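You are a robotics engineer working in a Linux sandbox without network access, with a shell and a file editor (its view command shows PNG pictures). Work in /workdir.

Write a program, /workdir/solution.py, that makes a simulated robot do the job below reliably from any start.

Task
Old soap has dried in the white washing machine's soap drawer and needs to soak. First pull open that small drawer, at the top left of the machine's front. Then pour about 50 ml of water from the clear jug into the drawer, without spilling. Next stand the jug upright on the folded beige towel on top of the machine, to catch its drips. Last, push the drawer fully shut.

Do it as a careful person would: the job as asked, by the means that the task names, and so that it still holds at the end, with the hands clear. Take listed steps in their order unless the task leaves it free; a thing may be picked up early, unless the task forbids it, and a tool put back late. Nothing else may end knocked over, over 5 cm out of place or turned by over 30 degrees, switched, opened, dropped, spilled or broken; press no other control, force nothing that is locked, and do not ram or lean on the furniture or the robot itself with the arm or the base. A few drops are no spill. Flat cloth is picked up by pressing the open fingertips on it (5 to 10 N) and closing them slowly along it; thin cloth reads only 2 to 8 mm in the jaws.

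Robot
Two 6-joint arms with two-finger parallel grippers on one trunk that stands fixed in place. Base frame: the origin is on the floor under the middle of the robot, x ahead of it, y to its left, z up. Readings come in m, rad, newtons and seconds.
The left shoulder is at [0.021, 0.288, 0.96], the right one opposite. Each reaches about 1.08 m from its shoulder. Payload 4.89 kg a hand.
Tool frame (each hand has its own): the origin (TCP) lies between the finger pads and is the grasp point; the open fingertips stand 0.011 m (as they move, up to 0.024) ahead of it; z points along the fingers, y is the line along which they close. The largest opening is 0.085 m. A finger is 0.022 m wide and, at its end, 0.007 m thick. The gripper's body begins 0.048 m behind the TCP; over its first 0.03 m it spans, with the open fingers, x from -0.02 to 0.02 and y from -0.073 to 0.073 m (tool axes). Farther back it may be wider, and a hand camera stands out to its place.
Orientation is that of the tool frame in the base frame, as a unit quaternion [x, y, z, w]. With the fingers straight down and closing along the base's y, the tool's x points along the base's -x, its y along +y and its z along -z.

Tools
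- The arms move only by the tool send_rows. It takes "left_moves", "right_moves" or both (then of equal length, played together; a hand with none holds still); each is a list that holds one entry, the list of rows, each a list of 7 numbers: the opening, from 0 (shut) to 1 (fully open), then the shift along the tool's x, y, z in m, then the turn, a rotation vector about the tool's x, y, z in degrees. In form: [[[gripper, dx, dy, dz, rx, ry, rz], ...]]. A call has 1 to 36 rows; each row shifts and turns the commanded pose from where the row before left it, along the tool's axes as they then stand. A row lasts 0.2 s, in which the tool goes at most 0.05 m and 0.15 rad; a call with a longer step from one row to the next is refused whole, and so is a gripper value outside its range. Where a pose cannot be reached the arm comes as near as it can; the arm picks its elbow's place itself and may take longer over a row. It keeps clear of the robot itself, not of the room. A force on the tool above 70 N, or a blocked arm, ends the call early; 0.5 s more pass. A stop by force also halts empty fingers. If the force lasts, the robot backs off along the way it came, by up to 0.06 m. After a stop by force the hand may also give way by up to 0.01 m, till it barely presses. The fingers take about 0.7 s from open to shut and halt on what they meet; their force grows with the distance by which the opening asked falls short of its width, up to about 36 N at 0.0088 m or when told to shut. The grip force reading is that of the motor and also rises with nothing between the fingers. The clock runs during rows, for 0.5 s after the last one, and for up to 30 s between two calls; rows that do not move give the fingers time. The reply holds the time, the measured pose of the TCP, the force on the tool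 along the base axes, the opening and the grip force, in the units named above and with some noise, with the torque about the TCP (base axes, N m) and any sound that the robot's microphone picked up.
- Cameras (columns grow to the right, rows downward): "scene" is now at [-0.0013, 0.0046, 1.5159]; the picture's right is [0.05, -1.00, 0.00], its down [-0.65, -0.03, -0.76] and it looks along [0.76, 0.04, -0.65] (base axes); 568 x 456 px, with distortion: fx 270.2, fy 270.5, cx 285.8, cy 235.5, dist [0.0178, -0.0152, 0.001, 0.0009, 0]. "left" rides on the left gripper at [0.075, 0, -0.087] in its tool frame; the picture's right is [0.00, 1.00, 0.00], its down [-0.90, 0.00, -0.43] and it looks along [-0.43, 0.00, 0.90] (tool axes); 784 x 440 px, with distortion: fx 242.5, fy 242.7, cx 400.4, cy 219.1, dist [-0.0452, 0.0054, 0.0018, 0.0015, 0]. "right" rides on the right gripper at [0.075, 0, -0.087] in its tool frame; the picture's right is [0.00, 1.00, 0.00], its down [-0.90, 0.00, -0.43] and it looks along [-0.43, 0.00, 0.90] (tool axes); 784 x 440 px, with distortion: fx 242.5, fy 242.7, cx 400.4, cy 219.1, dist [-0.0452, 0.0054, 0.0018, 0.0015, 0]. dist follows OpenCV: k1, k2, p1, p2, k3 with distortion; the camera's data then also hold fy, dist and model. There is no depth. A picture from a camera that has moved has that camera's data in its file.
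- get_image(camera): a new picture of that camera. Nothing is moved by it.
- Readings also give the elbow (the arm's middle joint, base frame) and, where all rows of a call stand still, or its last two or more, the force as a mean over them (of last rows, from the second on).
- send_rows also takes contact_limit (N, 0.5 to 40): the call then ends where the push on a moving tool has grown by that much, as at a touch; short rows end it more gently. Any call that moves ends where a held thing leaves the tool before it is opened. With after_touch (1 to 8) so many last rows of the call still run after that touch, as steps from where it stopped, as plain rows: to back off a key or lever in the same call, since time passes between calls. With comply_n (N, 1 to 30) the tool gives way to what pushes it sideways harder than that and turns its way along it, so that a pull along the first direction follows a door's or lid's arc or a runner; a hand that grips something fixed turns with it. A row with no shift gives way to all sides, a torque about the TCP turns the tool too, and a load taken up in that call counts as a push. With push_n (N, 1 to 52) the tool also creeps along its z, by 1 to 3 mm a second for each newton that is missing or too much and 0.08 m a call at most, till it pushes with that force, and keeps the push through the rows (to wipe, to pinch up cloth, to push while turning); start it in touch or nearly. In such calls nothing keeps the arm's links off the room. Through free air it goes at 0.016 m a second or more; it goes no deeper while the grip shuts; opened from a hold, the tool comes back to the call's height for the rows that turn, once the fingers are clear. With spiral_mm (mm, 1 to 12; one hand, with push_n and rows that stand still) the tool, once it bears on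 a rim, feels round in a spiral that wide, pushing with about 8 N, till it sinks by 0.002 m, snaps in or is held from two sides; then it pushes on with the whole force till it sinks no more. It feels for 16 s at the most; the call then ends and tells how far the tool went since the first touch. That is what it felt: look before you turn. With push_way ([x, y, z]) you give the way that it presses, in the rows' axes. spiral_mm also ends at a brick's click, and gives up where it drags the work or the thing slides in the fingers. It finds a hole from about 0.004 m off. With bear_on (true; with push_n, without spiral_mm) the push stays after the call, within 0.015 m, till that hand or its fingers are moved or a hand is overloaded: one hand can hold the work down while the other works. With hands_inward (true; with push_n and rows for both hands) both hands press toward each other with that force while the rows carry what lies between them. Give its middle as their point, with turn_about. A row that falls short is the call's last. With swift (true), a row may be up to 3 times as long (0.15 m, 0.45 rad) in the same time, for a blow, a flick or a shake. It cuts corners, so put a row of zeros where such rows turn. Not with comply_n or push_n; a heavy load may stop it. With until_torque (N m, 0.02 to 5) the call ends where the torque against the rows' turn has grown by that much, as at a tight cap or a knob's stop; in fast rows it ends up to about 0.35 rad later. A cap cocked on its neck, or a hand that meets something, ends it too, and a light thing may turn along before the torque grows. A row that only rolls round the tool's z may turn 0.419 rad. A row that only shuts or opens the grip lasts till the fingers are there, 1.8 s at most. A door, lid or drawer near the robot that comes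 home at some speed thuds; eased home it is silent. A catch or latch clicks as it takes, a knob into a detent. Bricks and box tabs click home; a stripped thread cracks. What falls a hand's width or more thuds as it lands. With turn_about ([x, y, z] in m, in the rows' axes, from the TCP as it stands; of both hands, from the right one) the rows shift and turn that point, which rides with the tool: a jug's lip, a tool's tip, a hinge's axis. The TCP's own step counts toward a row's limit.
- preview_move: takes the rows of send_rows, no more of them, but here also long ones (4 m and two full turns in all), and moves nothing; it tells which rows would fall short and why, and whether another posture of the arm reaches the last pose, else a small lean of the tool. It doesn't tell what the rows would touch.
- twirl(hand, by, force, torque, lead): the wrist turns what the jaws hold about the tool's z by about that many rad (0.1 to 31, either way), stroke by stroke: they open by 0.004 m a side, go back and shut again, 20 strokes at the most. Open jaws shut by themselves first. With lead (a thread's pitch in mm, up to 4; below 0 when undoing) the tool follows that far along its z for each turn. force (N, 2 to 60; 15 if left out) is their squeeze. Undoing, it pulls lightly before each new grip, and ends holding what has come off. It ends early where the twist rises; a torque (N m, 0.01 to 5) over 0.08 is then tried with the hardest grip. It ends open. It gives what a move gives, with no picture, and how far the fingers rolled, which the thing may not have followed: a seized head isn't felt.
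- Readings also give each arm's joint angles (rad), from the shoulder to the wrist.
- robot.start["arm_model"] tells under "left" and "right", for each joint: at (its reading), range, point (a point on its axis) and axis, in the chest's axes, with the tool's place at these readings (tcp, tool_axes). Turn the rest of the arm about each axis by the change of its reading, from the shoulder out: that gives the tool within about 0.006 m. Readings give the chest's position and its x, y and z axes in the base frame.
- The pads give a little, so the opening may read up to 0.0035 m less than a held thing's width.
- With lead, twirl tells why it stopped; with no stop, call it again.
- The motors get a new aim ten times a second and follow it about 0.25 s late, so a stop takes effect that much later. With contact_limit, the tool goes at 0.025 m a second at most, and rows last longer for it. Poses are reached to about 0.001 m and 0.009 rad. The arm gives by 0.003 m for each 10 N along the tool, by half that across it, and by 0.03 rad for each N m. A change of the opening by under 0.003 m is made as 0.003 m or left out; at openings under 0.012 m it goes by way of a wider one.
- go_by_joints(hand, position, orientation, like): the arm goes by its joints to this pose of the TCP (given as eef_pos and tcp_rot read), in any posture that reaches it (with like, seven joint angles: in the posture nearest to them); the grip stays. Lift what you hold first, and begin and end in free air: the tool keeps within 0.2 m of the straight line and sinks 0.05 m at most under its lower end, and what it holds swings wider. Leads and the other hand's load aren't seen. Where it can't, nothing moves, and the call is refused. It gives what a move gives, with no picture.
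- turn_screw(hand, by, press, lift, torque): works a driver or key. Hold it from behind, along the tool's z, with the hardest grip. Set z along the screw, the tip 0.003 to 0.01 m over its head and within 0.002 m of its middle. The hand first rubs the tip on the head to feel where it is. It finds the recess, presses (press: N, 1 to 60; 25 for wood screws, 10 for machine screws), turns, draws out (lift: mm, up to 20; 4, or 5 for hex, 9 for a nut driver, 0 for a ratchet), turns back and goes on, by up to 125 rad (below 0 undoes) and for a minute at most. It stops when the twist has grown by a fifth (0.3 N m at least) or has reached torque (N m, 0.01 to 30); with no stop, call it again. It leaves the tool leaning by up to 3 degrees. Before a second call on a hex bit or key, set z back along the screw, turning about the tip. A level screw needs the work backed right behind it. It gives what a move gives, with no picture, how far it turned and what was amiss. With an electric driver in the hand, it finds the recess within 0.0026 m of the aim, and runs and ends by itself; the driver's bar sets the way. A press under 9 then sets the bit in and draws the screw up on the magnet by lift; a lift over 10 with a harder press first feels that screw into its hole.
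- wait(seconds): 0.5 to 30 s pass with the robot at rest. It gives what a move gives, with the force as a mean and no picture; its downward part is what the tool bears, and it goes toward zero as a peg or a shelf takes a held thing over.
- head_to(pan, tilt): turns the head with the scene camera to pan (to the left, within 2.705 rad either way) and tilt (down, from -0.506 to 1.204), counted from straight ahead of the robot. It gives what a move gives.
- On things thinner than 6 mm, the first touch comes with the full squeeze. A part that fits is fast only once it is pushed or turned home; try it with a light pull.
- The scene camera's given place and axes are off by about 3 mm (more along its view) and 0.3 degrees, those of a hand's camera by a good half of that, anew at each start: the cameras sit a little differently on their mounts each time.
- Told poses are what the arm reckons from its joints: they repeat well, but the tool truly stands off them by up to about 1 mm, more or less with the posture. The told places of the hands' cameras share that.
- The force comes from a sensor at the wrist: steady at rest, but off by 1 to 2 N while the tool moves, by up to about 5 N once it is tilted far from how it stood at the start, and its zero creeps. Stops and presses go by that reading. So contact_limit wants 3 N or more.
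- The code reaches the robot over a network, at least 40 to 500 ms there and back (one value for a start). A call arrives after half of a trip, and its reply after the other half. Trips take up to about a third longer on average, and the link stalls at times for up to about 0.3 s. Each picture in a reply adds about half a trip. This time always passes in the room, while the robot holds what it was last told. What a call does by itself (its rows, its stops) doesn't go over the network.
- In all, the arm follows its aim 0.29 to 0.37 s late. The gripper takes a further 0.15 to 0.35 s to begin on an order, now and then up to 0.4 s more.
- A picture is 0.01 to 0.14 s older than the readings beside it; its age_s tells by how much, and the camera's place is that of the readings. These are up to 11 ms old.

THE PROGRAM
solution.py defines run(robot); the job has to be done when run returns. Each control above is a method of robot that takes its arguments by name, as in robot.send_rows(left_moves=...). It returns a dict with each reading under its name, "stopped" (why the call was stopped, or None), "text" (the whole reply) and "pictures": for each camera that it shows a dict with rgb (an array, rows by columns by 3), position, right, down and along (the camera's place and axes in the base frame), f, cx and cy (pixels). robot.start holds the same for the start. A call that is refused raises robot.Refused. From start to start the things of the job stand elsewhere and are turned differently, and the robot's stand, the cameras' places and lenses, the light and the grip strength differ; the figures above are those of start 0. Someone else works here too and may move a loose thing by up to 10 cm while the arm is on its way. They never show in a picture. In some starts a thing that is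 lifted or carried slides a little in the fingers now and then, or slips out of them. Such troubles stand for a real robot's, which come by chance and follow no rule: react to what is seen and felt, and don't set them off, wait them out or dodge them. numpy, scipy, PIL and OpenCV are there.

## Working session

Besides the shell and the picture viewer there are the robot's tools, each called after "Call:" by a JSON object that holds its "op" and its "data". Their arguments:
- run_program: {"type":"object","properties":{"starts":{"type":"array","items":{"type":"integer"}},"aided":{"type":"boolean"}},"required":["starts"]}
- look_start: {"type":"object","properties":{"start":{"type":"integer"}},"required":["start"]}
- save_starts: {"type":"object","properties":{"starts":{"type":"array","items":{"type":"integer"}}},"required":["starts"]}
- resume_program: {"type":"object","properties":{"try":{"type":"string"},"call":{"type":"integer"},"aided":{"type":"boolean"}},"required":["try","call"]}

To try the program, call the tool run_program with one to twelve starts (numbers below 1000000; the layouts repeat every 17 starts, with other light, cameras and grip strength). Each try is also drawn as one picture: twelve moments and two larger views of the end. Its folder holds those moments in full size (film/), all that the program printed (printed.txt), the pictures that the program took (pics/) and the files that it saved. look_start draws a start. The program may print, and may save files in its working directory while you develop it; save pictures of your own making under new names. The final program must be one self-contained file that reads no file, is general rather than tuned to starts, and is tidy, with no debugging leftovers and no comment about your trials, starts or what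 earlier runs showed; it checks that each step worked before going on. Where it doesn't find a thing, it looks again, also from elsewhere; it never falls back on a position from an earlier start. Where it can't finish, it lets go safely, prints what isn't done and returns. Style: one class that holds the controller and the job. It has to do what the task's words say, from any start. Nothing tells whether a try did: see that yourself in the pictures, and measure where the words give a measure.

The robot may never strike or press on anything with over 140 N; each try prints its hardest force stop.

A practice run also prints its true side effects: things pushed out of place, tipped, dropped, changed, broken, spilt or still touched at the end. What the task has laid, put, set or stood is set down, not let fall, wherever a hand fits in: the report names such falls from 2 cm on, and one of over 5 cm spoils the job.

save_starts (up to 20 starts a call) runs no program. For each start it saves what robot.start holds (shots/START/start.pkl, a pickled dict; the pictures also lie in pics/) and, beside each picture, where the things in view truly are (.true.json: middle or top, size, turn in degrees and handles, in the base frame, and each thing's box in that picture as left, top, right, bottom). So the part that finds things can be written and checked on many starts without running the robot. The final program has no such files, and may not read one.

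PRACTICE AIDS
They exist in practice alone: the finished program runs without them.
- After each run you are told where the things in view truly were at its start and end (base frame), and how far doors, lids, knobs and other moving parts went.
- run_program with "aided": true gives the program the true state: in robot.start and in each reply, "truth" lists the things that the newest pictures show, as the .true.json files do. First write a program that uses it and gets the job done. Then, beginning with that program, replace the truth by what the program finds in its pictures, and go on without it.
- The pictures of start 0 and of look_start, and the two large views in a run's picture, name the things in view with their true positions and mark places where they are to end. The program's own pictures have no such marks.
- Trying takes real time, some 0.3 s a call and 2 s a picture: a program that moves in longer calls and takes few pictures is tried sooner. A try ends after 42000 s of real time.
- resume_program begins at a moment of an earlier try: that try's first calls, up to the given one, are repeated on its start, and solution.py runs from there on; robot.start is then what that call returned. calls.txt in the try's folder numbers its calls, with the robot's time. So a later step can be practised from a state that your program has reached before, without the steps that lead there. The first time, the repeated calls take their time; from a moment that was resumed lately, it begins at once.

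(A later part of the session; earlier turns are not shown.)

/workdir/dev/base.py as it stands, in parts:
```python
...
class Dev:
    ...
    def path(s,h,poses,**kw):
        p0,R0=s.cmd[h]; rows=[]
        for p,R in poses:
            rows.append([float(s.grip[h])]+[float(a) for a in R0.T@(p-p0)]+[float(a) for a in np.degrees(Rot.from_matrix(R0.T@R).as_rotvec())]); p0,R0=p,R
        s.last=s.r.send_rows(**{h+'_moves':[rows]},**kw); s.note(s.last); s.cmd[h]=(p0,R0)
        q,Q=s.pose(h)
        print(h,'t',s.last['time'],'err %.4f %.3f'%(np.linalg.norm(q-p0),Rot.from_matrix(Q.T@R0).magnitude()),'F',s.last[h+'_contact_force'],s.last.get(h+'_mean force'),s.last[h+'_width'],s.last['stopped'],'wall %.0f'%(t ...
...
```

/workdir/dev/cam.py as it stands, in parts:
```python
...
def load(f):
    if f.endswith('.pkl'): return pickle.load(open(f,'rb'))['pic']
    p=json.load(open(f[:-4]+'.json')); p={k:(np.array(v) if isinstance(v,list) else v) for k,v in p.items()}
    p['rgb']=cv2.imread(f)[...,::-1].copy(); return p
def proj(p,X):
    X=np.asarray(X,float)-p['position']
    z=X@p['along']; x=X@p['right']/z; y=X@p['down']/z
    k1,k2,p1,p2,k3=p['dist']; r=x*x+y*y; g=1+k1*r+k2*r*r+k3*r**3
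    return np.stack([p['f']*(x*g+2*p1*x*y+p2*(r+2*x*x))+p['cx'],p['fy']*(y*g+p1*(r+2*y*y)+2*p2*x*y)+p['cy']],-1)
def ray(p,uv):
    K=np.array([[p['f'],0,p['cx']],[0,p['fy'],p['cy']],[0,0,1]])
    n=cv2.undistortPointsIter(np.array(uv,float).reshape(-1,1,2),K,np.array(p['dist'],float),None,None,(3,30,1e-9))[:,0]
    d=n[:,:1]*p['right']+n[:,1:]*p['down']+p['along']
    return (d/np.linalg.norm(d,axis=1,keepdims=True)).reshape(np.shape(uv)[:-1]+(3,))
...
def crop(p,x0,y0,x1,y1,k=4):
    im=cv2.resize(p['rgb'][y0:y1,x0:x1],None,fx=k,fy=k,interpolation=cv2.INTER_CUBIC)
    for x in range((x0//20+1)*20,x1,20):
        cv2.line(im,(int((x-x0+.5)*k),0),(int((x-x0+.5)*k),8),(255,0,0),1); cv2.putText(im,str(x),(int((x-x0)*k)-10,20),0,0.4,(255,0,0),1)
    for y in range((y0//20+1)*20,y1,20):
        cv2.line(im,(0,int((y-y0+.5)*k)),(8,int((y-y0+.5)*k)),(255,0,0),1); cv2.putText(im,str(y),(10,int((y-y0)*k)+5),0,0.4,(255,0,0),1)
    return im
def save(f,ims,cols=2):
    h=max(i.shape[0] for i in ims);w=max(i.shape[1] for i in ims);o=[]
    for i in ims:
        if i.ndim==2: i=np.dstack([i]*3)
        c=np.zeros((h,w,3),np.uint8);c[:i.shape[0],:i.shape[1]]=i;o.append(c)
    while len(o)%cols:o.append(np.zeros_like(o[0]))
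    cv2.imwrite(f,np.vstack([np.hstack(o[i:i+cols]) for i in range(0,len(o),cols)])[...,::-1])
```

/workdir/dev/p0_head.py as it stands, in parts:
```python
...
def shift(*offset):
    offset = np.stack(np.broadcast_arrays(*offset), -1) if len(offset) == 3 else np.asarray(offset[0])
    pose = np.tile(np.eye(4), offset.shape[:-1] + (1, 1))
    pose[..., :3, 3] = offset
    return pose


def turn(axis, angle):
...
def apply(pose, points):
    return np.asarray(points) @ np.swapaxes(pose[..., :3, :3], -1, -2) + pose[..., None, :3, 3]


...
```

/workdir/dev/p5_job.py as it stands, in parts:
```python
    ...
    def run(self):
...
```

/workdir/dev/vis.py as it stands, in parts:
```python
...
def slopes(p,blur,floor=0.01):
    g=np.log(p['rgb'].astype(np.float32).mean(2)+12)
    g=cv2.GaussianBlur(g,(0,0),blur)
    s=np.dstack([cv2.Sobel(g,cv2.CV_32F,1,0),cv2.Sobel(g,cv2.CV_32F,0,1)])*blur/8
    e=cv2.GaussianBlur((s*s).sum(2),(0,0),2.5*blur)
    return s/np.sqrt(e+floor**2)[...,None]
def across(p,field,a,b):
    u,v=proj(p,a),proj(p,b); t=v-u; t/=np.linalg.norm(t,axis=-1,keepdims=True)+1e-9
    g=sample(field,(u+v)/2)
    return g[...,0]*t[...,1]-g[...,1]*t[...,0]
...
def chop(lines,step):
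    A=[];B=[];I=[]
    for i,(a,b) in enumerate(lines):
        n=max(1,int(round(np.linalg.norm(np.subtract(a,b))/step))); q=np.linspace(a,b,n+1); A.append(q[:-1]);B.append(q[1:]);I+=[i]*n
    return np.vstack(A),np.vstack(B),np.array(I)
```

View /tmp/a.png

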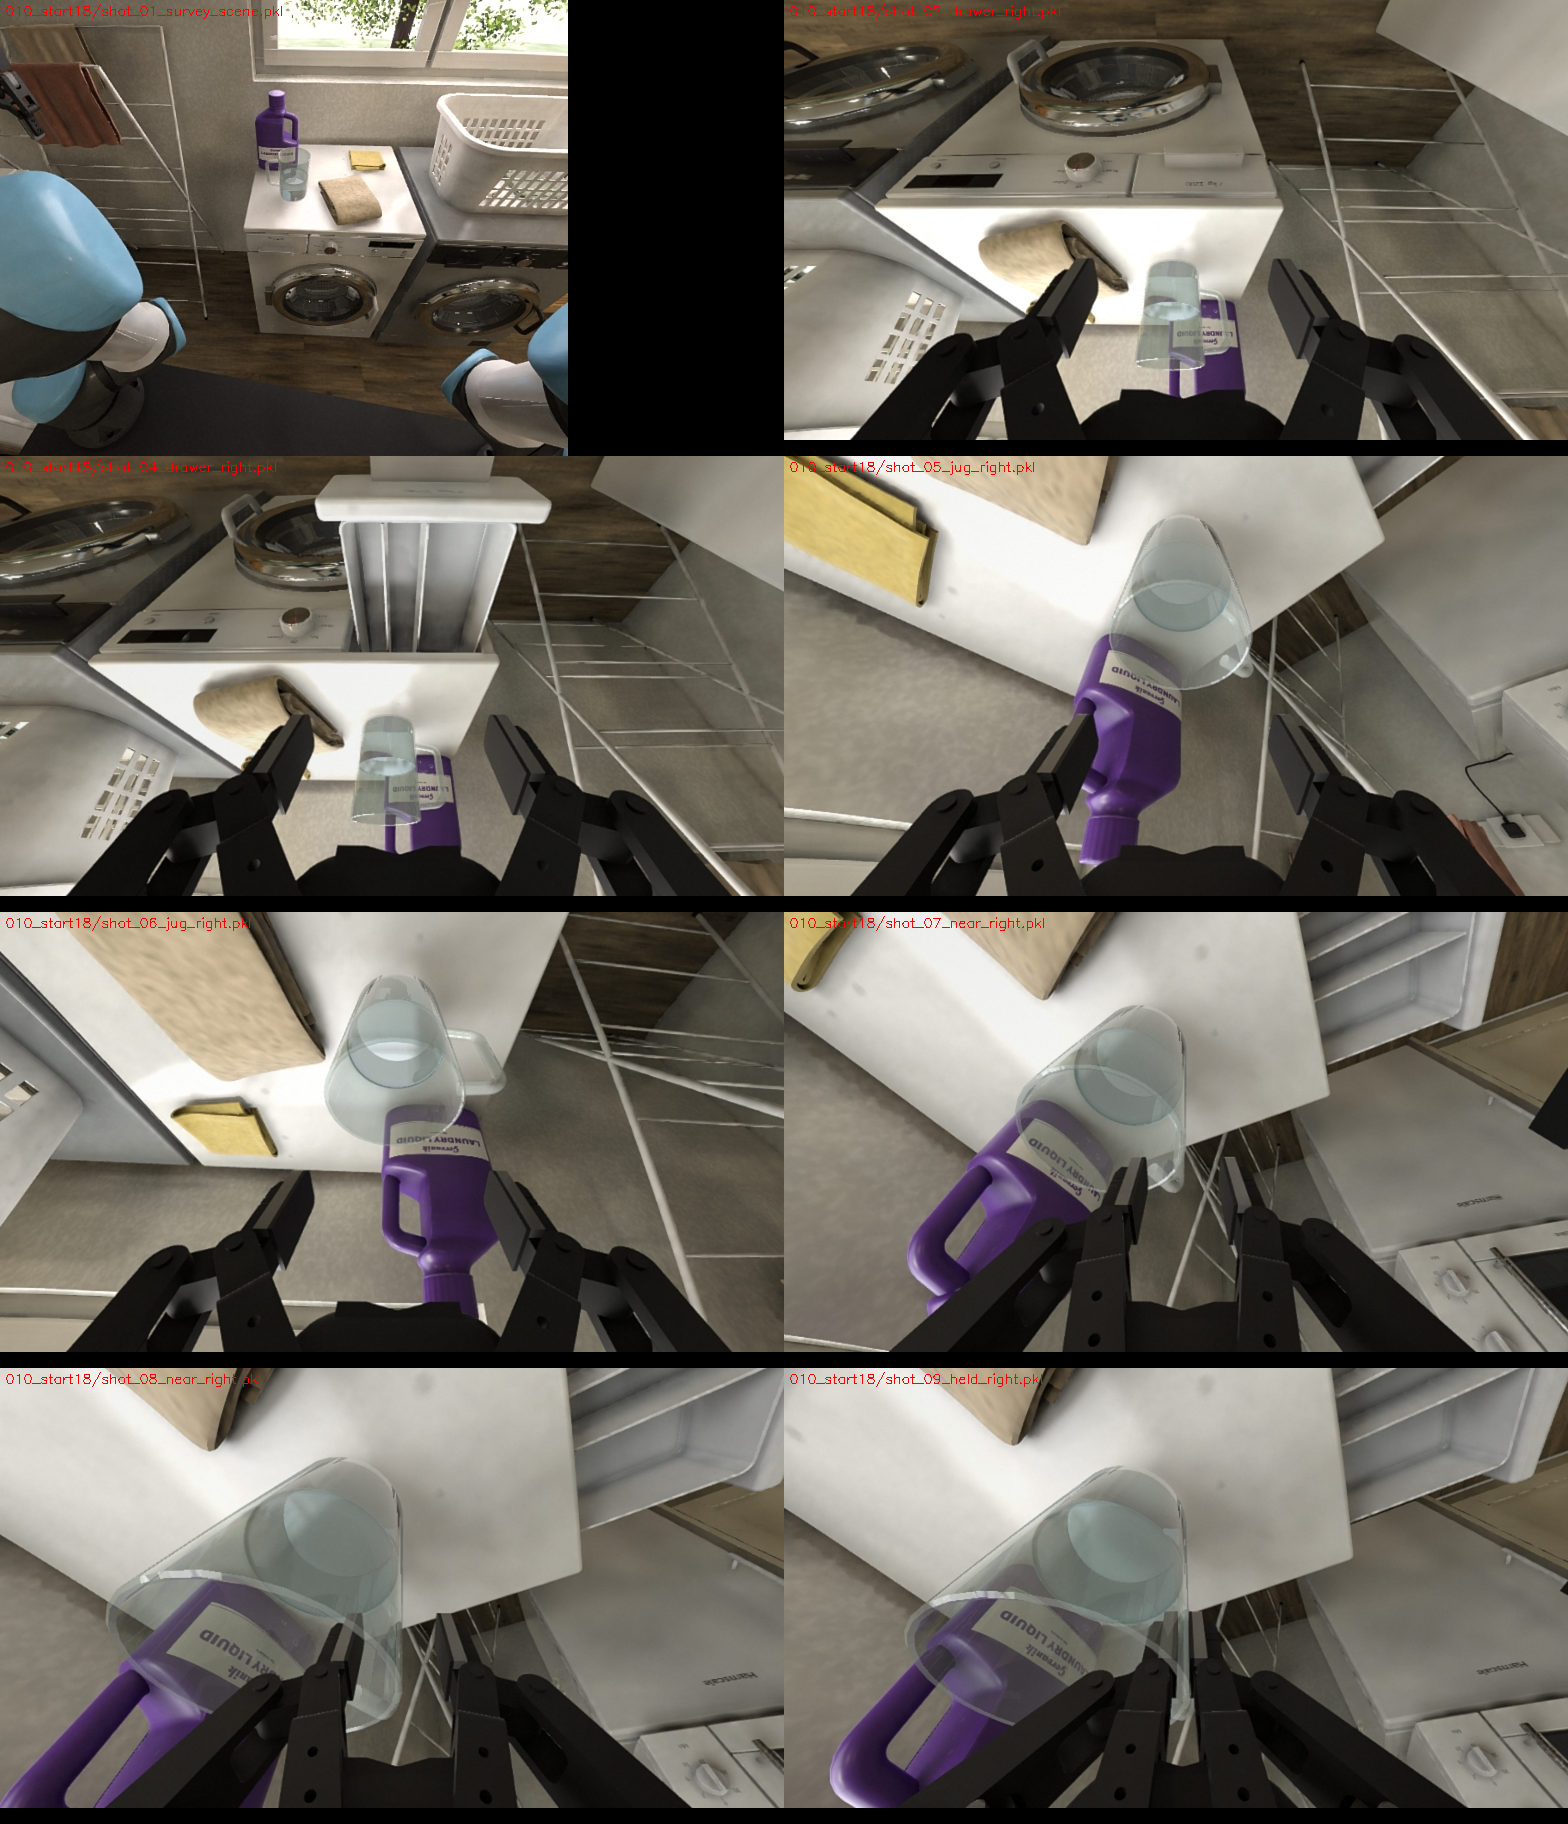

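```bash
cd /workdir; grep -h -i "ound" runs/0*/printed.txt | cut -c1-260 | sort | uniq -c | sort -rn | head -20; for s in 31 18 20; do echo; tail -n 12 runs/010_start$s/printed.txt | cut -c1-220; done
```

```text
  right t102.8 w269 n2 [ 0.1465 -0.2508  1.1247] F [2.0, -1.7, -0.1] w 0.0851 {}  
{'name': 'water jug', 'centre': [0.829, -0.077, 0.973], 'size': [0.155, 0.107, 0.16], 'yaw': -160.0, 'tilt': 0, 'foot_top_z': [0.893, 1.053]} {'name': 'folded hand towel', 'centre': [0.805, -0.083, 0.872], 'size': [0.238
  right t107.1 w279 n14 [-0.21   -0.0002  0.8671] F [1.5, -1.6, -0.4] w 0.0 {}  
  right t108.5 w283 n2 [-0.2108  0.0002  0.8069] F [1.6, -1.4, 0.3] w 0.0 {}  
  right t113.3 w296 n19 [-0.0127 -0.0004  0.8064] F [0.1, -2.4, 0.5] w 0.0 {}  
  right t115.7 w304 n11 [0.0008 0.0002 0.8069] F [-8.0, -3.9, 3.1] w 0.0 {'contact_limit': 10} stopped in row 8 (right hand): the force on the tool changed by as muc 
  right t117.3 w308 n3 [-0.0606 -0.0004  0.865 ] F [1.9, -0.8, -0.3] w 0.0 {}  
  right t119.4 w312 n5 [-0.1147 -0.0307  1.0262] F [1.2, -1.3, -1.3] w 0.0851 {}  
opening 0.0037
  left t121.0 w316 n1 [-0.2397  0.4077  1.2801] F [-0.2, 0.2, 0.3] w 0.0851 {}  
  right t126.5 w327 n22 [-0.2937 -0.6927  1.2779] F [0.8, -0.6, 0.8] w 0.0851 {}  
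............................................................................................................................................................................................................................

  right t98.3 w260 n2 [ 0.1492 -0.2514  1.1244] F [0.1, -0.3, 0.0] w 0.0853 {}  
{'name': 'water jug', 'centre': [0.805, -0.07, 0.973], 'size': [0.155, 0.107, 0.16], 'yaw': -138.0, 'tilt': 0, 'foot_top_z': [0.893, 1.053]} {'name': 'folded hand towel', 'centre': [0.786, -0.084, 0.872], 'size': [0.238,
  right t102.2 w271 n14 [-0.2105 -0.0006  0.8644] F [0.3, -0.6, -0.1] w 0.0 {}  
  right t103.6 w274 n2 [-0.2101 -0.0001  0.8037] F [0.2, -0.7, 0.1] w 0.0 {}  
  right t108.3 w288 n19 [-0.011  -0.0003  0.8042] F [-0.6, -0.8, 0.2] w 0.0 {}  
  right t110.5 w294 n11 [0.0013 0.0001 0.8048] F [0.5, -0.8, -0.2] w 0.0 {'contact_limit': 10} stopped in row 7 (right hand): the force on the tool changed by as muc 
  right t112.0 w298 n3 [-0.0615 -0.0008  0.8643] F [0.6, -0.9, 0.0] w 0.0 {}  
  right t113.8 w302 n5 [-0.1171 -0.0304  1.0255] F [0.3, -0.6, 0.1] w 0.0853 {}  
opening 0.0
  left t115.2 w306 n1 [-0.1692  0.4304  1.2801] F [-0.6, 0.9, 0.1] w 0.0853 {}  
  right t120.3 w317 n21 [-0.3075 -0.6614  1.2767] F [0.2, 0.0, -0.2] w 0.0853 {}  
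............................................................................................................................................................................................................................

  right t114.3 w297 n2 [ 0.1469 -0.3327  1.1248] F [-0.2, 0.4, 0.4] w 0.0851 {}  
{'name': 'water jug', 'centre': [0.8, -0.214, 0.974], 'size': [0.155, 0.107, 0.16], 'yaw': -148.0, 'tilt': 0, 'foot_top_z': [0.894, 1.054]} {'name': 'folded hand towel', 'centre': [0.78, -0.229, 0.872], 'size': [0.238, 0
  right t119.3 w309 n15 [-0.2123 -0.0011  0.8676] F [0.3, 0.1, -0.2] w 0.0 {}  
  right t120.9 w313 n2 [-0.2124 -0.0007  0.8087] F [-0.8, 0.3, 0.3] w 0.0 {}  
  right t125.8 w326 n19 [-0.0143  0.0004  0.8077] F [-1.1, 0.4, 0.1] w 0.0 {}  
  right t128.5 w334 n11 [0.0008 0.     0.808 ] F [-0.1, 0.0, -0.4] w 0.0 {'contact_limit': 10} stopped in row 8 (right hand): the force on the tool changed by as muc 
  right t130.2 w338 n3 [-0.0611  0.0003  0.8654] F [-0.1, 0.3, -0.6] w 0.0 {}  
  right t132.3 w342 n5 [-0.1168 -0.0304  1.0258] F [0.4, 0.3, -1.0] w 0.0851 {}  
opening 0.0
  left t134.6 w348 n1 [-0.2465  0.4533  1.2799] F [-0.2, -0.4, 0.2] w 0.0851 {}  
  right t139.8 w358 n20 [-0.2522 -0.6463  1.277 ] F [-0.8, 0.8, 0.2] w 0.0851 {}  
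............................................................................................................................................................................................................................
```

```bash
cd /workdir; head -n 30 runs/010_start31/printed.txt | cut -c1-220; python3 - <<'E'
import pickle
d=pickle.load(open('/workdir/runs/010_start31/shot_15_drawer_right.pkl','rb'))
print(d['state'].keys()); print(d['state']['text']); 
for k,v in d['truth'].items(): print(v)
E
```

```text
  left t2.9 w6 n10  F [-0.1, -0.4, 0.1] w 0.0851 {}  
  right t6.9 w14 n15  F [0.6, -0.3, 0.8] w 0.0851 {}  
['washing machine soap drawer', 'water jug', 'folded hand towel', 'washing machine power button', 'washing machine start button', 'washing machine program dial', 'microwave power dial', 'microwave door', 'microwave timer
  right t12.8 w29 n22 [-0.1147 -0.0297  1.028 ] F [1.5, -0.8, -0.4] w 0.0851 {}  
opening 0.0
  right t18.5 w42 n20 [-0.0399  0.0004  0.7555] F [2.5, -1.8, -0.8] w 0.0472 {}  
  right t21.4 w49 n2 [0.0006 0.0003 0.7555] F [1.0, -2.4, -1.8] w 0.0472 {'contact_limit': 4} stopped in row 2 (right hand): the force on the tool changed by as muc 
  right t22.6 w51 n1 [-0.0031  0.0007  0.7556] F [2.3, -2.5, -0.8] w 0.0472 {}  
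  right t25.0 w58 n5 [-0.0032  0.0005  0.7565] F [1.9, -2.3, 2.0] w 0.0239 {}  
  right t27.8 w66 n9 [-0.0875  0.0008  0.7562] F [3.6, -2.0, 1.8] w 0.0239 {}  
  right t30.4 w72 n5 [-0.088   0.0009  0.7552] F [3.1, -1.8, -0.5] w 0.0468 {}  
  right t32.6 w77 n6 [-0.1157  0.0003  0.905 ] F [2.0, -2.2, -1.8] w 0.0468 {}  
  right t36.8 w86 n16 [-0.1143 -0.0297  1.0272] F [2.1, -0.4, -1.3] w 0.0851 {}  
opening 0.0847
  right t39.3 w92 n5 [-0.0177  0.0395  0.9196] F [0.2, -0.2, 0.7] w 0.0 {}  
  right t40.7 w96 n2 [-0.0174  0.0393  0.8698] F [0.8, -0.2, 0.1] w 0.0 {}  
  right t43.9 w104 n2 [-0.0173  0.0395  0.8182] F [0.5, -0.5, 0.8] w 0.0 {'contact_limit': 5}  
  right t47.1 w113 n11 [-0.1215  0.0397  0.8178] F [2.3, 0.0, 0.4] w 0.0 {}  
  right t48.3 w117 n1 [-0.1101  0.0393  0.8174] F [0.3, -0.2, 0.3] w 0.0 {}  
  right t49.9 w121 n3 [-0.1102  0.0395  0.9173] F [0.4, -0.1, 0.4] w 0.0 {}  
  right t51.7 w125 n4 [-0.1135 -0.0297  1.0267] F [1.5, -0.8, -0.1] w 0.0851 {}  
opening 0.1801
  right t54.6 w132 n7 [ 0.0823 -0.043   1.1034] F [0.6, 0.0, -0.2] w 0.0851 {}  
  right t57.7 w140 n8 [ 0.0739 -0.0187  1.1043] F [1.3, -1.0, -0.4] w 0.0851 {}  
  right t59.7 w145 n2 [0.0721 0.0312 1.0576] F [1.6, -0.3, -0.5] w 0.0389 {}  
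moved 0.0
  right t61.4 w150 n1 [0.0806 0.0305 1.0394] F [1.1, 0.4, 0.0] w 0.0389 {}  
  right t64.4 w156 n2 [0.1011 0.0289 0.993 ] F [1.0, -2.0, 0.3] w 0.0389 {'contact_limit': 4}  
moved 0.0
  right t66.1 w161 n1 [0.1011 0.0289 0.9933] F [0.9, -1.8, 0.4] w 0.0389 {}  
dict_keys(['stopped', 'text', 'time', 'left_eef_pos', 'left_tcp_rot', 'left_contact_force', 'left_moment', 'left_width', 'left_grasp_force', 'left_joint angles', 'left_elbow', 'right_eef_pos', 'right_tcp_rot', 'right_contact_force', 'right_moment', 'right_width', 'right_grasp_force', 'right_joint angles', 'right_elbow', "right joints allow a turn about the tool's z of", 'chest position', 'chest axes', 'head pan, tilt', 'truth'])
time: 119.4
left_eef_pos: [0.3602, 0.5501, 1.2801]
left_tcp_rot: [0.0, 1.0, 0.0, 0.0]
left_contact_force: [-0.1, 0.2, 0.2]
left_moment: [-0.04, -0.02, 0.0]
left_width: 0.0851
left_grasp_force: 0.1
left_joint angles: [-0.831, -0.377, 0.0, 1.508, 1.131, 1.571, -0.833]
left_elbow: [-0.0401, 0.3002, 1.3551]
right_eef_pos: [0.507, 0.1186, 1.0262]
right_tcp_rot: [-0.027, 0.975, 0.007, 0.22]
right_contact_force: [1.2, -1.3, -1.3]
right_moment: [0.17, 0.05, 0.04]
right_width: 0.0851
right_grasp_force: 0.2
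right_joint angles: [0.785, 0.386, 0.0, 1.557, 2.283, 1.859, 0.679]
right_elbow: [0.1682, -0.3022, 1.354]
right joints allow a turn about the tool's z of: [2.269, -3.665]
chest position: [-0.0002, 0.0001, 0.96]
chest axes: [[1.0, 0.0, 0.0], [0.0, 1.0, 0.0], [0.0, 0.0, 1.0]]
head pan, tilt: [-0.117, 0.649]
{'name': 'washing machine soap drawer', 'centre': [0.722, 0.156, 0.77], 'handles': [[0.617, 0.155, 0.751]], 'moves': 'slides', 'axis': [-1.0, -0.05, 0.0], 'now': 0.0037, 'shut_open': [0.0, 0.2]}
{'name': 'water jug', 'centre': [0.829, -0.077, 0.973], 'size': [0.155, 0.107, 0.16], 'yaw': -160.0, 'tilt': 0, 'foot_top_z': [0.893, 1.053]}
{'name': 'folded hand towel', 'centre': [0.805, -0.083, 0.872], 'size': [0.238, 0.176, 0.055], 'yaw': -172.0, 'tilt': 0, 'foot_top_z': [0.844, 0.899]}
{'name': 'washing machine power button', 'centre': [0.659, -0.184, 0.76], 'handles': [[0.657, -0.184, 0.76]], 'moves': 'slides', 'axis': [1.0, 0.05, 0.0], 'now': -0.0, 'shut_open': [0.0, 0.002]}
{'name': 'washing machine start button', 'centre': [0.664, -0.288, 0.76], 'handles': [[0.662, -0.288, 0.76]], 'moves': 'slides', 'axis': [1.0, 0.05, 0.0], 'now': -0.0, 'shut_open': [0.0, 0.002]}
{'name': 'washing machine program dial', 'centre': [0.643, -0.029, 0.776], 'handles': [[0.641, -0.029, 0.776]], 'moves': 'turns', 'axis': [1.0, 0.05, 0.0], 'pivot': [0.654, -0.029, 0.776], 'now': -0.0, 'shut_open': [0.0, 315.0]}
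{'name': 'microwave power dial', 'centre': [0.478, 0.725, 1.045], 'handles': [[0.478, 0.725, 1.045]], 'moves': 'turns', 'axis': [-0.05, 1.0, 0.0], 'pivot': [0.477, 0.739, 1.045], 'now': 180.0, 'shut_open': [0.0, 180.0]}
{'name': 'microwave door', 'centre': [0.247, 0.741, 0.992], 'handles': [[0.394, 0.697, 0.992]], 'moves': 'turns', 'axis': [0.0, 0.0, -1.0], 'pivot': [0.076, 0.719, 0.986], 'now': 0.0, 'shut_open': [0.0, 100.0]}
{'name': 'microwave timer dial', 'centre': [0.478, 0.725, 0.948], 'handles': [[0.478, 0.725, 0.948]], 'moves': 'turns', 'axis': [-0.05, 1.0, 0.0], 'pivot': [0.477, 0.739, 0.948], 'now': -0.0, 'shut_open': [0.0, 300.0]}
{'name': 'aired towel', 'centre': [0.721, 0.756, 1.188], 'corners': [[0.706, 0.89, 1.283], [0.718, 0.631, 1.276], [0.732, 0.619, 1.111], [0.723, 0.889, 1.28]], 'top_z': 1.296, 'own_corners': [[0.73, 0.623, 1.076], [0.726, 0.885, 1.079], [0.716, 0.88, 1.081], [0.724, 0.628, 1.084]], 'lies_open': 0.07}
{'name': 'lid', 'centre': [1.015, 0.226, 1.116], 'size': [0.058, 0.058, 0.04], 'yaw': -87.0, 'tilt': 0, 'foot_top_z': [1.096, 1.136]}
{'name': 'laundry detergent', 'centre': [1.015, 0.226, 0.991], 'size': [0.165, 0.092, 0.283], 'yaw': -87.0, 'tilt': 0, 'foot_top_z': [0.85, 1.133], 'handles': [[1.019, 0.159, 1.013]]}
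{'name': 'wheat pack', 'centre': [0.293, 0.923, 1.141], 'corners': [[0.189, 0.944, 1.14], [0.191, 0.893, 1.14], [0.401, 0.904, 1.14], [0.398, 0.952, 1.14]], 'top_z': 1.161}
{'name': 'wiping cloth', 'centre': [1.074, -0.175, 0.861], 'corners': [[0.993, -0.129, 0.86], [1.015, -0.242, 0.877], [1.139, -0.235, 0.855], [1.14, -0.107, 0.859]], 'top_z': 0.884, 'own_corners': [[1.012, -0.11, 0.853], [1.008, -0.121, 0.858], [0.993, -0.129, 0.86], [1.014, -0.11, 0.868]], 'lies_open': 0.28}
```

```bash
cd /workdir; cat > dev/data.py <<'E'
import glob,pickle,sys,re
sys.path.insert(0,'/workdir/dev')
from cam import *; from vis import *
exec(open('/workdir/dev/p0_head.py').read().split('class SoapDrawerJob')[0])
RUNS=sorted(glob.glob('/workdir/runs/009_*')+glob.glob('/workdir/runs/010_*'),key=lambda s:int(s.split('start')[1]))
def shots(run,tag): return [pickle.load(open(f,'rb')) for f in sorted(glob.glob(run+'/shot_*_%s_*.pkl'%tag))]
def num(run): return int(run.split('start')[1])
def draw(im,p,pts,col=(255,0,0),k=1,o=(0,0),dots=False):
    uv=(proj(p,pts)-o+0.5)*k-0.5
    if dots:
        for q in uv: cv2.circle(im,tuple((q*16).astype(int).tolist()),12,col,-1,cv2.LINE_AA,4)
    else: cv2.polylines(im,[(uv*16).astype(np.int32)],False,col,1,cv2.LINE_AA,4)
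E
python3 - <<'E'
import sys; sys.path.insert(0,'/workdir/dev')
from data import *
r=RUNS[0]; S=shots(r,'drawer')
save('/tmp/a.png',[crop(S[0]['pic'],70,20,560,240,3),crop(S[1]['pic'],70,20,560,240,3)],1)
E
```

```text
(no output)
```

View /tmp/a.png

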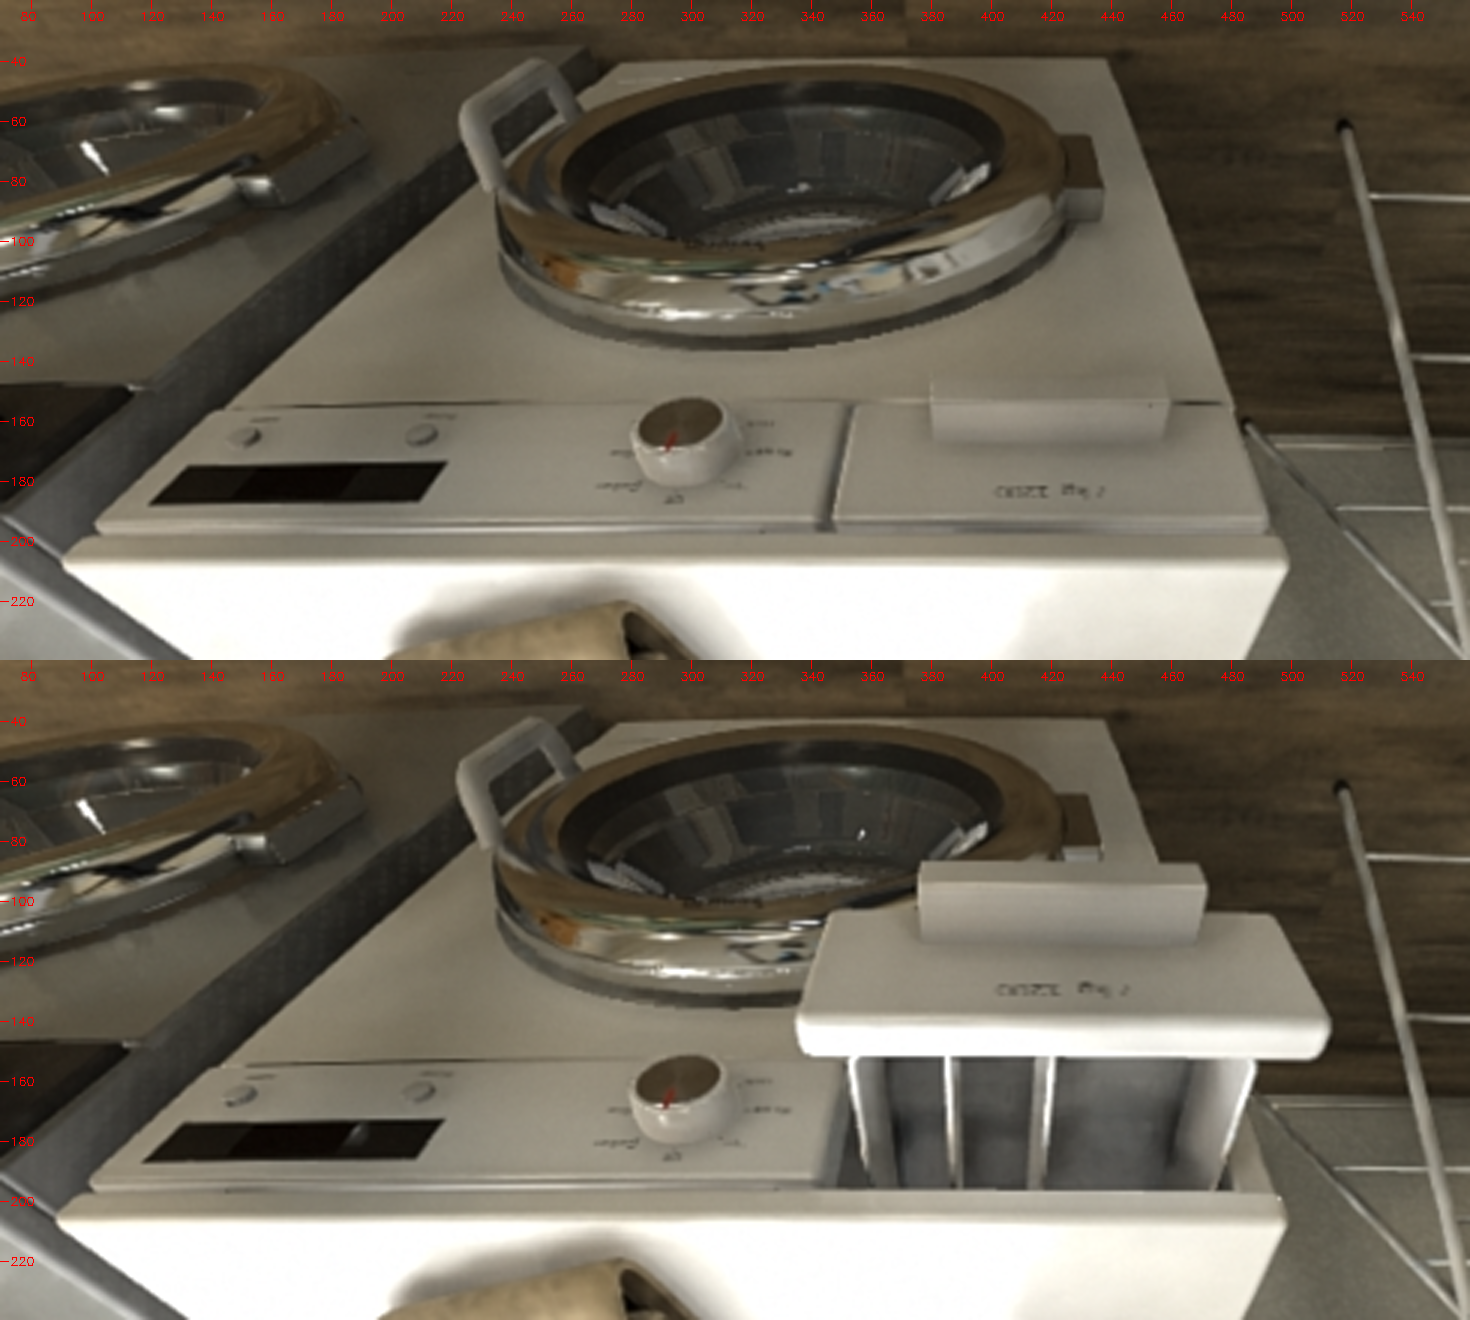

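```bash
cd /workdir; cat >> dev/data.py <<'E'
def true_machine(run):
    T=shots(run,'survey')[0]['truth']; H=np.array(T['washing machine soap drawer']['handles'][0])
    ys=[]
    for k,l in (('washing machine start button',(0.0227,-0.445)),('washing machine power button',(0.0227,-0.34))):
        if k in T: d=np.array(T[k]['centre'])-H; ys.append(np.arctan2(d[1],d[0])-np.arctan2(l[1],l[0]))
    return np.array([H[0],H[1],np.mean(ys)])
def frame(m): return shift(m[0],m[1],0)@turn(2,m[2])
E
cat > dev/m2.py <<'E'
from data import *
F,Lf,Rt,Bk,T,Bo=0.028,0.109,-0.485,0.568,0.849,0.03
L={'leftv':((F,Lf,0.7),(F,Lf,Bo),Y),'bot':((F,Lf,Bo),(F,Rt,Bo),X),'rightv':((F,Rt,Bo),(F,Rt,0.7),Y),'rtop':((F,Rt,T),(Bk,Rt,T),Y),'back':((Bk,Rt,T),(Bk,Lf,T),X),'ltop':((Bk,Lf,T),(F,Lf,T),Y),'front':((F,Lf,T),(F,Rt,T),X),
 'dtop':((0.021,-0.314,0.816),(0.021,-0.462,0.816),Z),'dbot':((0.021,-0.462,0.786),(0.021,-0.314,0.786),Z),'dl':((0.021,-0.314,0.786),(0.021,-0.314,0.816),Y),'dr':((0.021,-0.462,0.816),(0.021,-0.462,0.786),Y)}
off=np.arange(-0.02,0.02,0.0002)
for tag in('drawer','survey'):
  R={k:[] for k in L}
  for r in RUNS:
    M=frame(true_machine(r)); p=shots(r,tag)[0]['pic']; f=slopes(p,1.2)
    for k,(a,b,d) in L.items():
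        A,B,_=chop([(a,b)],0.01); P=M@shift(off[:,None]*d)
        s=across(p,f,apply(P,A),apply(P,B)).mean(1); R[k].append((off[s.argmax()]*1000,s.max()))
  for k in L: a=np.array(R[k]); print(tag,k,np.median(a[:,0]).round(1),a[:,0].round(1),a[:,1].min().round(1),a[:,1].mean().round(1))
E
cd dev; python3 m2.py
```

```text
drawer leftv -2.6 [-20.   -4.2 -20.   -0.4  -1.8  -0.  -20.  -20.  -20.   -2.6  -1.2 -20.   -1.4   1.4   2.8] nan nan
drawer bot -5.4 [-20.   -2.8 -20.   -0.4  -4.   -3.  -20.  -20.  -20.    0.8  -9.  -20.   -3.4  -5.4  -3.2] nan nan
drawer rightv -10.6 [-20.  -10.6 -20.   -3.8  -4.8  -3.  -20.  -20.  -20.   -0.4 -18.8 -20.   -8.6  -8.2  -0. ] nan nan
drawer rtop -9.0 [-20.  -13.6 -20.   -8.2  -1.4  -2.  -20.  -20.  -20.   -5.2  -5.4 -20.   -9.   -3.4  -0.2] nan nan
drawer back -5.0 [-20.   14.6 -20.   15.2  -5.    3.2 -20.  -20.  -20.    9.   -8.2 -20.    6.6   2.4   4.2] nan nan
drawer ltop -4.6 [-20.   -4.6 -20.   -0.6  -4.   -2.2 -20.  -20.  -20.   -2.2  -5.4 -20.   -2.   -1.2   1. ] nan nan
drawer front -4.2 [-20.   -0.4 -20.   -2.8  -3.4  -3.6 -20.  -20.  -20.   -1.2  -7.8 -20.   -1.2  -4.2  -3.2] nan nan
drawer dtop -2.8 [-20.   -0.8 -20.   -1.8  -2.8  -2.2 -20.  -20.  -20.   -0.   -7.2 -20.   -1.8  -2.8  -1.2] nan nan
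drawer dbot -3.2 [-20.   -0.  -20.    1.4   0.8  -0.  -20.  -20.  -20.    2.   -5.4 -20.   -0.   -3.2  -0.2] nan nan
drawer dl -4.4 [-20.   -4.4 -20.   -1.2   0.2   1.  -20.  -20.  -20.    1.6  -7.2 -20.   -2.6  -0.8   2.8] nan nan
drawer dr -4.0 [-20.   -4.  -20.    2.6   5.4   4.8 -20.  -20.  -20.    5.6  -7.  -20.   -0.4  -1.4   6.2] nan nan
survey leftv -0.8 [-20.   -0.8 -20.    2.    2.6  -0.8 -20.  -20.  -20.   -1.6   3.4 -20.    5.4   1.8   8.8] nan nan
survey bot -5.4 [-20.    2.4 -20.   -0.6   3.2   9.6 -20.  -20.  -20.    1.2  -7.6 -20.   -3.6  -5.4  -5.2] nan nan
survey rightv -4.8 [-20.   -0.6 -20.    0.8   2.    1.6 -20.  -20.  -20.   -0.8  -4.8 -20.    1.   -5.    1.6] nan nan
survey rtop -4.6 [-20.   -4.8 -20.   -0.6  -0.8  -4.6 -20.  -20.  -20.   -2.6  -0.2 -20.    3.   -2.8   1.4] nan nan
survey back 6.6 [-20.   13.  -20.    9.   13.2  19.8 -20.  -20.  -20.    7.8  -1.8 -20.    6.6   8.6   9. ] nan nan
survey ltop 0.2 [-20.    1.6 -20.    0.8   3.2   3.6 -20.  -20.  -20.   -2.2   0.2 -20.    7.    1.2   6.6] nan nan
survey front -2.4 [-20.    2.4 -20.   -0.    1.6   7.4 -20.  -20.  -20.   -0.   -7.  -20.   -0.2  -2.4  -2.2] nan nan
survey dtop -1.2 [-20.    5.2 -20.    1.6   2.6   9.  -20.  -20.  -20.    1.6  -5.6 -20.    2.   -0.   -1.2] nan nan
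survey dbot -0.4 [-20.    5.  -20.    1.2   4.4  11.  -20.  -20.  -20.    2.4  -3.  -20.    3.2  -0.4   0.6] nan nan
survey dl -0.6 [-20.    0.8 -20.    0.6   1.6   1.4 -20.  -20.  -20.   -0.6  -0.6 -20.    5.   -0.6   2.4] nan nan
survey dr -0.0 [-20.    3.4 -20.    2.8   3.6   2.8 -20.  -20.  -20.    0.4  -0.  -20.    5.6  -1.4   3.6] nan nan
numpy/_core/fromnumeric.py:3860: RuntimeWarning: Mean of empty slice.
  return _methods._mean(a, axis=axis, dtype=dtype,
numpy/_core/_methods.py:144: RuntimeWarning: invalid value encountered in scalar divide
  ret = ret.dtype.type(ret / rcount)
```

```bash
cd /workdir/dev; python3 - <<'E'
from data import *
for r in RUNS:
    T0=shots(r,'survey')[0]['truth']; T=pickle.load(open(sorted(glob.glob(r+'/shot*'))[-1],'rb'))['truth']
    H=np.array(T0['washing machine soap drawer']['handles'][0]); ax=T0['washing machine soap drawer']['axis']
    o=[]
    for k,l in (('washing machine start button',(0.0227,-0.445)),('washing machine power button',(0.0227,-0.34)),('washing machine program dial',(0.014,-0.185))):
        if k in T: d=np.array(T[k]['centre'])-H; o.append(np.degrees(np.arctan2(d[1],d[0])-np.arctan2(l[1],l[0])))
    st=shots(r,'survey')[0]['state']; p=shots(r,'drawer')[0]['pic']
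    print(num(r),H,np.degrees(np.arctan2(-ax[1],-ax[0])).round(2),np.round(o,2),st['chest position'],st['chest axes'][0],round(p['f'],1),round(p['cx'],1),round(p['cy'],1),np.array(p['dist']))
E
for s in 18 19 20 21 22 23 24 25 26 27 28 29 30 31 32; do grep -m1 "contact_limit': 4" /workdir/runs/0{09,10}_start$s/printed.txt 2>/dev/null| cut -c15-130; done
```

```text
18 [0.58  0.143 0.751] 6.91 [6.5  6.56] [0.0001, 0.0001, 0.96] [1.0, 0.0, 0.0] 242.5 400.4 219.1 [-0.0452  0.0054  0.0018  0.0015  0.    ]
19 [0.642 0.012 0.751] -6.91 [-6.91 -7.02 -7.11] [0.0, -0.0002, 0.96] [1.0, -0.0001, 0.0] 242.5 400.4 219.1 [-0.0452  0.0054  0.0018  0.0015  0.    ]
20 [0.606 0.097 0.751] -0.0 [0.04 0.05 0.  ] [0.0, 0.0, 0.9599] [1.0, 0.0, 0.0] 242.5 400.4 219.1 [-0.0452  0.0054  0.0018  0.0015  0.    ]
21 [0.62  0.033 0.751] -4.57 [-4.72 -4.66 -4.64] [0.0001, -0.0003, 0.9601] [1.0, -0.0001, 0.0] 242.5 400.4 219.1 [-0.0452  0.0054  0.0018  0.0015  0.    ]
22 [0.627 0.177 0.751] 1.72 [1.84 1.74 1.84] [-0.0, -0.0, 0.9599] [1.0, -0.0001, 0.0] 242.5 400.4 219.1 [-0.0452  0.0054  0.0018  0.0015  0.    ]
23 [0.609 0.159 0.751] -0.0 [-0.09 -0.12  0.  ] [0.0, 0.0002, 0.9601] [1.0, -0.0001, -0.0001] 242.5 400.4 219.1 [-0.0452  0.0054  0.0018  0.0015  0.    ]
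24 [0.563 0.154 0.751] 5.77 [5.99 5.97 5.89] [0.0, -0.0001, 0.96] [1.0, -0.0001, -0.0001] 242.5 400.4 219.1 [-0.0452  0.0054  0.0018  0.0015  0.    ]
25 [0.667 0.122 0.751] -5.71 [-5.67 -5.56] [-0.0001, 0.0001, 0.9599] [1.0, -0.0001, 0.0] 242.5 400.4 219.1 [-0.0452  0.0054  0.0018  0.0015  0.    ]
26 [0.642 0.09  0.751] -4.57 [-4.59 -4.66 -4.64] [-0.0001, 0.0001, 0.96] [1.0, 0.0, 0.0] 242.5 400.4 219.1 [-0.0452  0.0054  0.0018  0.0015  0.    ]
27 [0.618 0.119 0.751] 2.29 [2.36 2.24 2.49] [0.0, 0.0001, 0.96] [1.0, -0.0001, 0.0] 242.5 400.4 219.1 [-0.0452  0.0054  0.0018  0.0015  0.    ]
28 [0.63  0.045 0.751] -4.57 [-4.85 -4.83 -4.94] [0.0001, -0.0001, 0.9602] [1.0, -0.0001, 0.0] 242.5 400.4 219.1 [-0.0452  0.0054  0.0018  0.0015  0.    ]
29 [0.732 0.127 0.751] 5.77 [5.64 5.59] [0.0002, -0.0001, 0.9601] [1.0, -0.0001, -0.0001] 242.5 400.4 219.1 [-0.0452  0.0054  0.0018  0.0015  0.    ]
30 [0.61  0.09  0.751] -0.57 [-0.87 -0.97 -0.94] [-0.0, -0.0, 0.9599] [1.0, -0.0001, 0.0] 242.5 400.4 219.1 [-0.0452  0.0054  0.0018  0.0015  0.    ]
31 [0.62  0.155 0.751] 2.86 [2.75 2.74 2.8 ] [-0.0001, 0.0001, 0.96] [1.0, -0.0001, 0.0] 242.5 400.4 219.1 [-0.0452  0.0054  0.0018  0.0015  0.    ]
32 [0.568 0.18  0.751] 2.86 [3.01 3.1  3.1 ] [-0.0001, 0.0001, 0.9599] [1.0, -0.0001, 0.0] 242.5 400.4 219.1 [-0.0452  0.0054  0.0018  0.0015  0.    ]
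010_start18/printed.txt:  right t19.4 w43 n2 [-0.0001 -0.0001  0.7545] F [-1.4, -2.3, -0.7] w 0.0473 {'contact_limit
009_start19/printed.txt:  right t18.9 w36 n2 [-0.0008 -0.0012  0.7537] F [-2.9, 0.1, -1.6] w 0.0471 {'contact_limit'
010_start20/printed.txt:  right t22.0 w51 n2 [-0.0006  0.001   0.7548] F [0.1, -0.2, -1.8] w 0.0472 {'contact_limit'
010_start21/printed.txt:  right t19.4 w38 n2 [-0.0002  0.0002  0.7546] F [-1.5, 0.6, 0.3] w 0.0473 {'contact_limit':
010_start22/printed.txt:  right t21.8 w48 n2 [-0.0004  0.0001  0.7551] F [0.9, 6.0, -3.1] w 0.0473 {'contact_limit':
010_start23/printed.txt:  right t20.1 w39 n2 [ 0.0001 -0.0017  0.7539] F [-0.5, -0.4, -2.6] w 0.0473 {'contact_limit
009_start24/printed.txt:  right t19.7 w38 n2 [0.0001 0.0001 0.7546] F [2.4, 1.1, 0.8] w 0.0473 {'contact_limit': 4} 
010_start25/printed.txt:  right t19.5 w44 n2 [-0.0002 -0.0001  0.754 ] F [-4.2, -1.3, -0.5] w 0.0473 {'contact_limit
010_start26/printed.txt:  right t18.6 w43 n2 [-0.0001 -0.0007  0.7539] F [-3.2, 0.6, 0.9] w 0.0472 {'contact_limit':
010_start27/printed.txt:  right t21.1 w41 n2 [-0.0001 -0.0002  0.7549] F [-4.8, -2.6, -4.0] w 0.0473 {'contact_limit
010_start28/printed.txt:  right t18.4 w41 n2 [ 0.0001 -0.0001  0.7546] F [0.1, -1.6, 0.1] w 0.0471 {'contact_limit':
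009_start29/printed.txt:  right t19.1 w37 n2 [-0.0007 -0.0002  0.7546] F [-2.1, 0.2, 0.4] w 0.0472 {'contact_limit':
010_start30/printed.txt:  right t20.8 w48 n2 [-0.0004 -0.0002  0.7544] F [1.0, 0.7, 0.7] w 0.0473 {'contact_limit': 
010_start31/printed.txt:  right t21.4 w49 n2 [0.0006 0.0003 0.7555] F [1.0, -2.4, -1.8] w 0.0472 {'contact_limit': 4
010_start32/printed.txt:  right t20.4 w39 n2 [ 0.0006 -0.001   0.7541] F [-3.5, 2.4, -2.5] w 0.0472 {'contact_limit'
```

```bash
cd /workdir/dev; python3 - <<'E'
import re
s=open('data.py').read()
s=s.replace("    ys=[]\n","    ys=[]; T=pickle.load(open(sorted(glob.glob(run+'/shot*'))[-1],'rb'))['truth']\n").replace("(0.0227,-0.34))):","(0.0227,-0.34)),('washing machine program dial',(0.014,-0.185))):")
open('data.py','w').write(s)
s=open('m2.py').read().replace("np.median(a[:,0]).round(1),a[:,0].round(1)","np.median(a[:,0]).round(1),a[:,0].mean().round(1),a[:,0].std().round(1)")
open('m2.py','w').write(s)
E
python3 m2.py
```

```text
drawer leftv -1.0 -0.7 1.8 1.6 1.7
drawer bot -3.2 -3.8 2.7 1.5 1.5
drawer rightv -7.2 -7.2 5.0 1.3 1.4
drawer rtop -5.4 -5.5 4.2 0.2 0.8
drawer back 4.2 4.9 7.2 0.5 0.7
drawer ltop -2.2 -2.5 1.7 0.7 1.3
drawer front -3.2 -3.1 1.9 1.0 1.4
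drawer dtop -2.4 -2.5 1.6 1.3 1.5
drawer dbot -0.4 -0.9 2.0 1.5 1.6
drawer dl -1.2 -1.3 2.6 1.4 1.6
drawer dr 0.4 0.6 4.1 1.1 1.4
survey leftv 1.8 1.5 3.1 1.6 1.7
survey bot -0.8 -0.6 5.5 1.7 1.7
survey rightv -0.2 -1.4 3.8 1.6 1.7
survey rtop -2.6 -2.4 2.8 0.8 1.6
survey back 8.8 9.8 5.7 1.0 1.1
survey ltop 1.2 1.3 3.0 0.7 1.4
survey front -0.4 0.1 4.3 1.1 1.4
survey dtop 1.4 1.5 4.2 1.5 1.5
survey dbot 1.2 2.5 4.7 1.5 1.5
survey dl 0.4 0.1 2.9 1.1 1.4
survey dr 2.8 1.2 3.4 1.2 1.3
```

```bash
cd /workdir/dev; sed -i "s/+p\['cx'\],p\['fy'\]/+p['cx']-0.5,p['fy']/; s/2\*p2\*x\*y)+p\['cy'\]\]/2*p2*x*y)+p['cy']-0.5]/; s/K=np.array(\[\[p\['f'\],0,p\['cx'\]\],\[0,p\['fy'\],p\['cy'\]\]/K=np.array([[p['f'],0,p['cx']-0.5],[0,p['fy'],p['cy']-0.5]/" cam.py; grep -n "0.5" cam.py | cut -c1-170; python3 - <<'E'
from data import *
ims=[]
for r in RUNS:
    M=frame(true_machine(r)); p=shots(r,'survey')[0]['pic']
    u,v=proj(p,apply(M,[[0.25,-0.18,0.92]]))[0].astype(int)
    im=cv2.resize(p['rgb'][max(v-75,0):v+75,u-110:u+110],None,fx=2,fy=2,interpolation=cv2.INTER_CUBIC); cv2.putText(im,str(num(r)),(5,15),0,0.5,(255,0,0),1); ims.append(im)
save('/tmp/a.png',ims,4)
E
```

```text
11:    return np.stack([p['f']*(x*g+2*p1*x*y+p2*(r+2*x*x))+p['cx']-0.5,p['fy']*(y*g+p1*(r+2*y*y)+2*p2*x*y)+p['cy']-0.5],-1)
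13:    K=np.array([[p['f'],0,p['cx']-0.5],[0,p['fy'],p['cy']-0.5],[0,0,1]])
```

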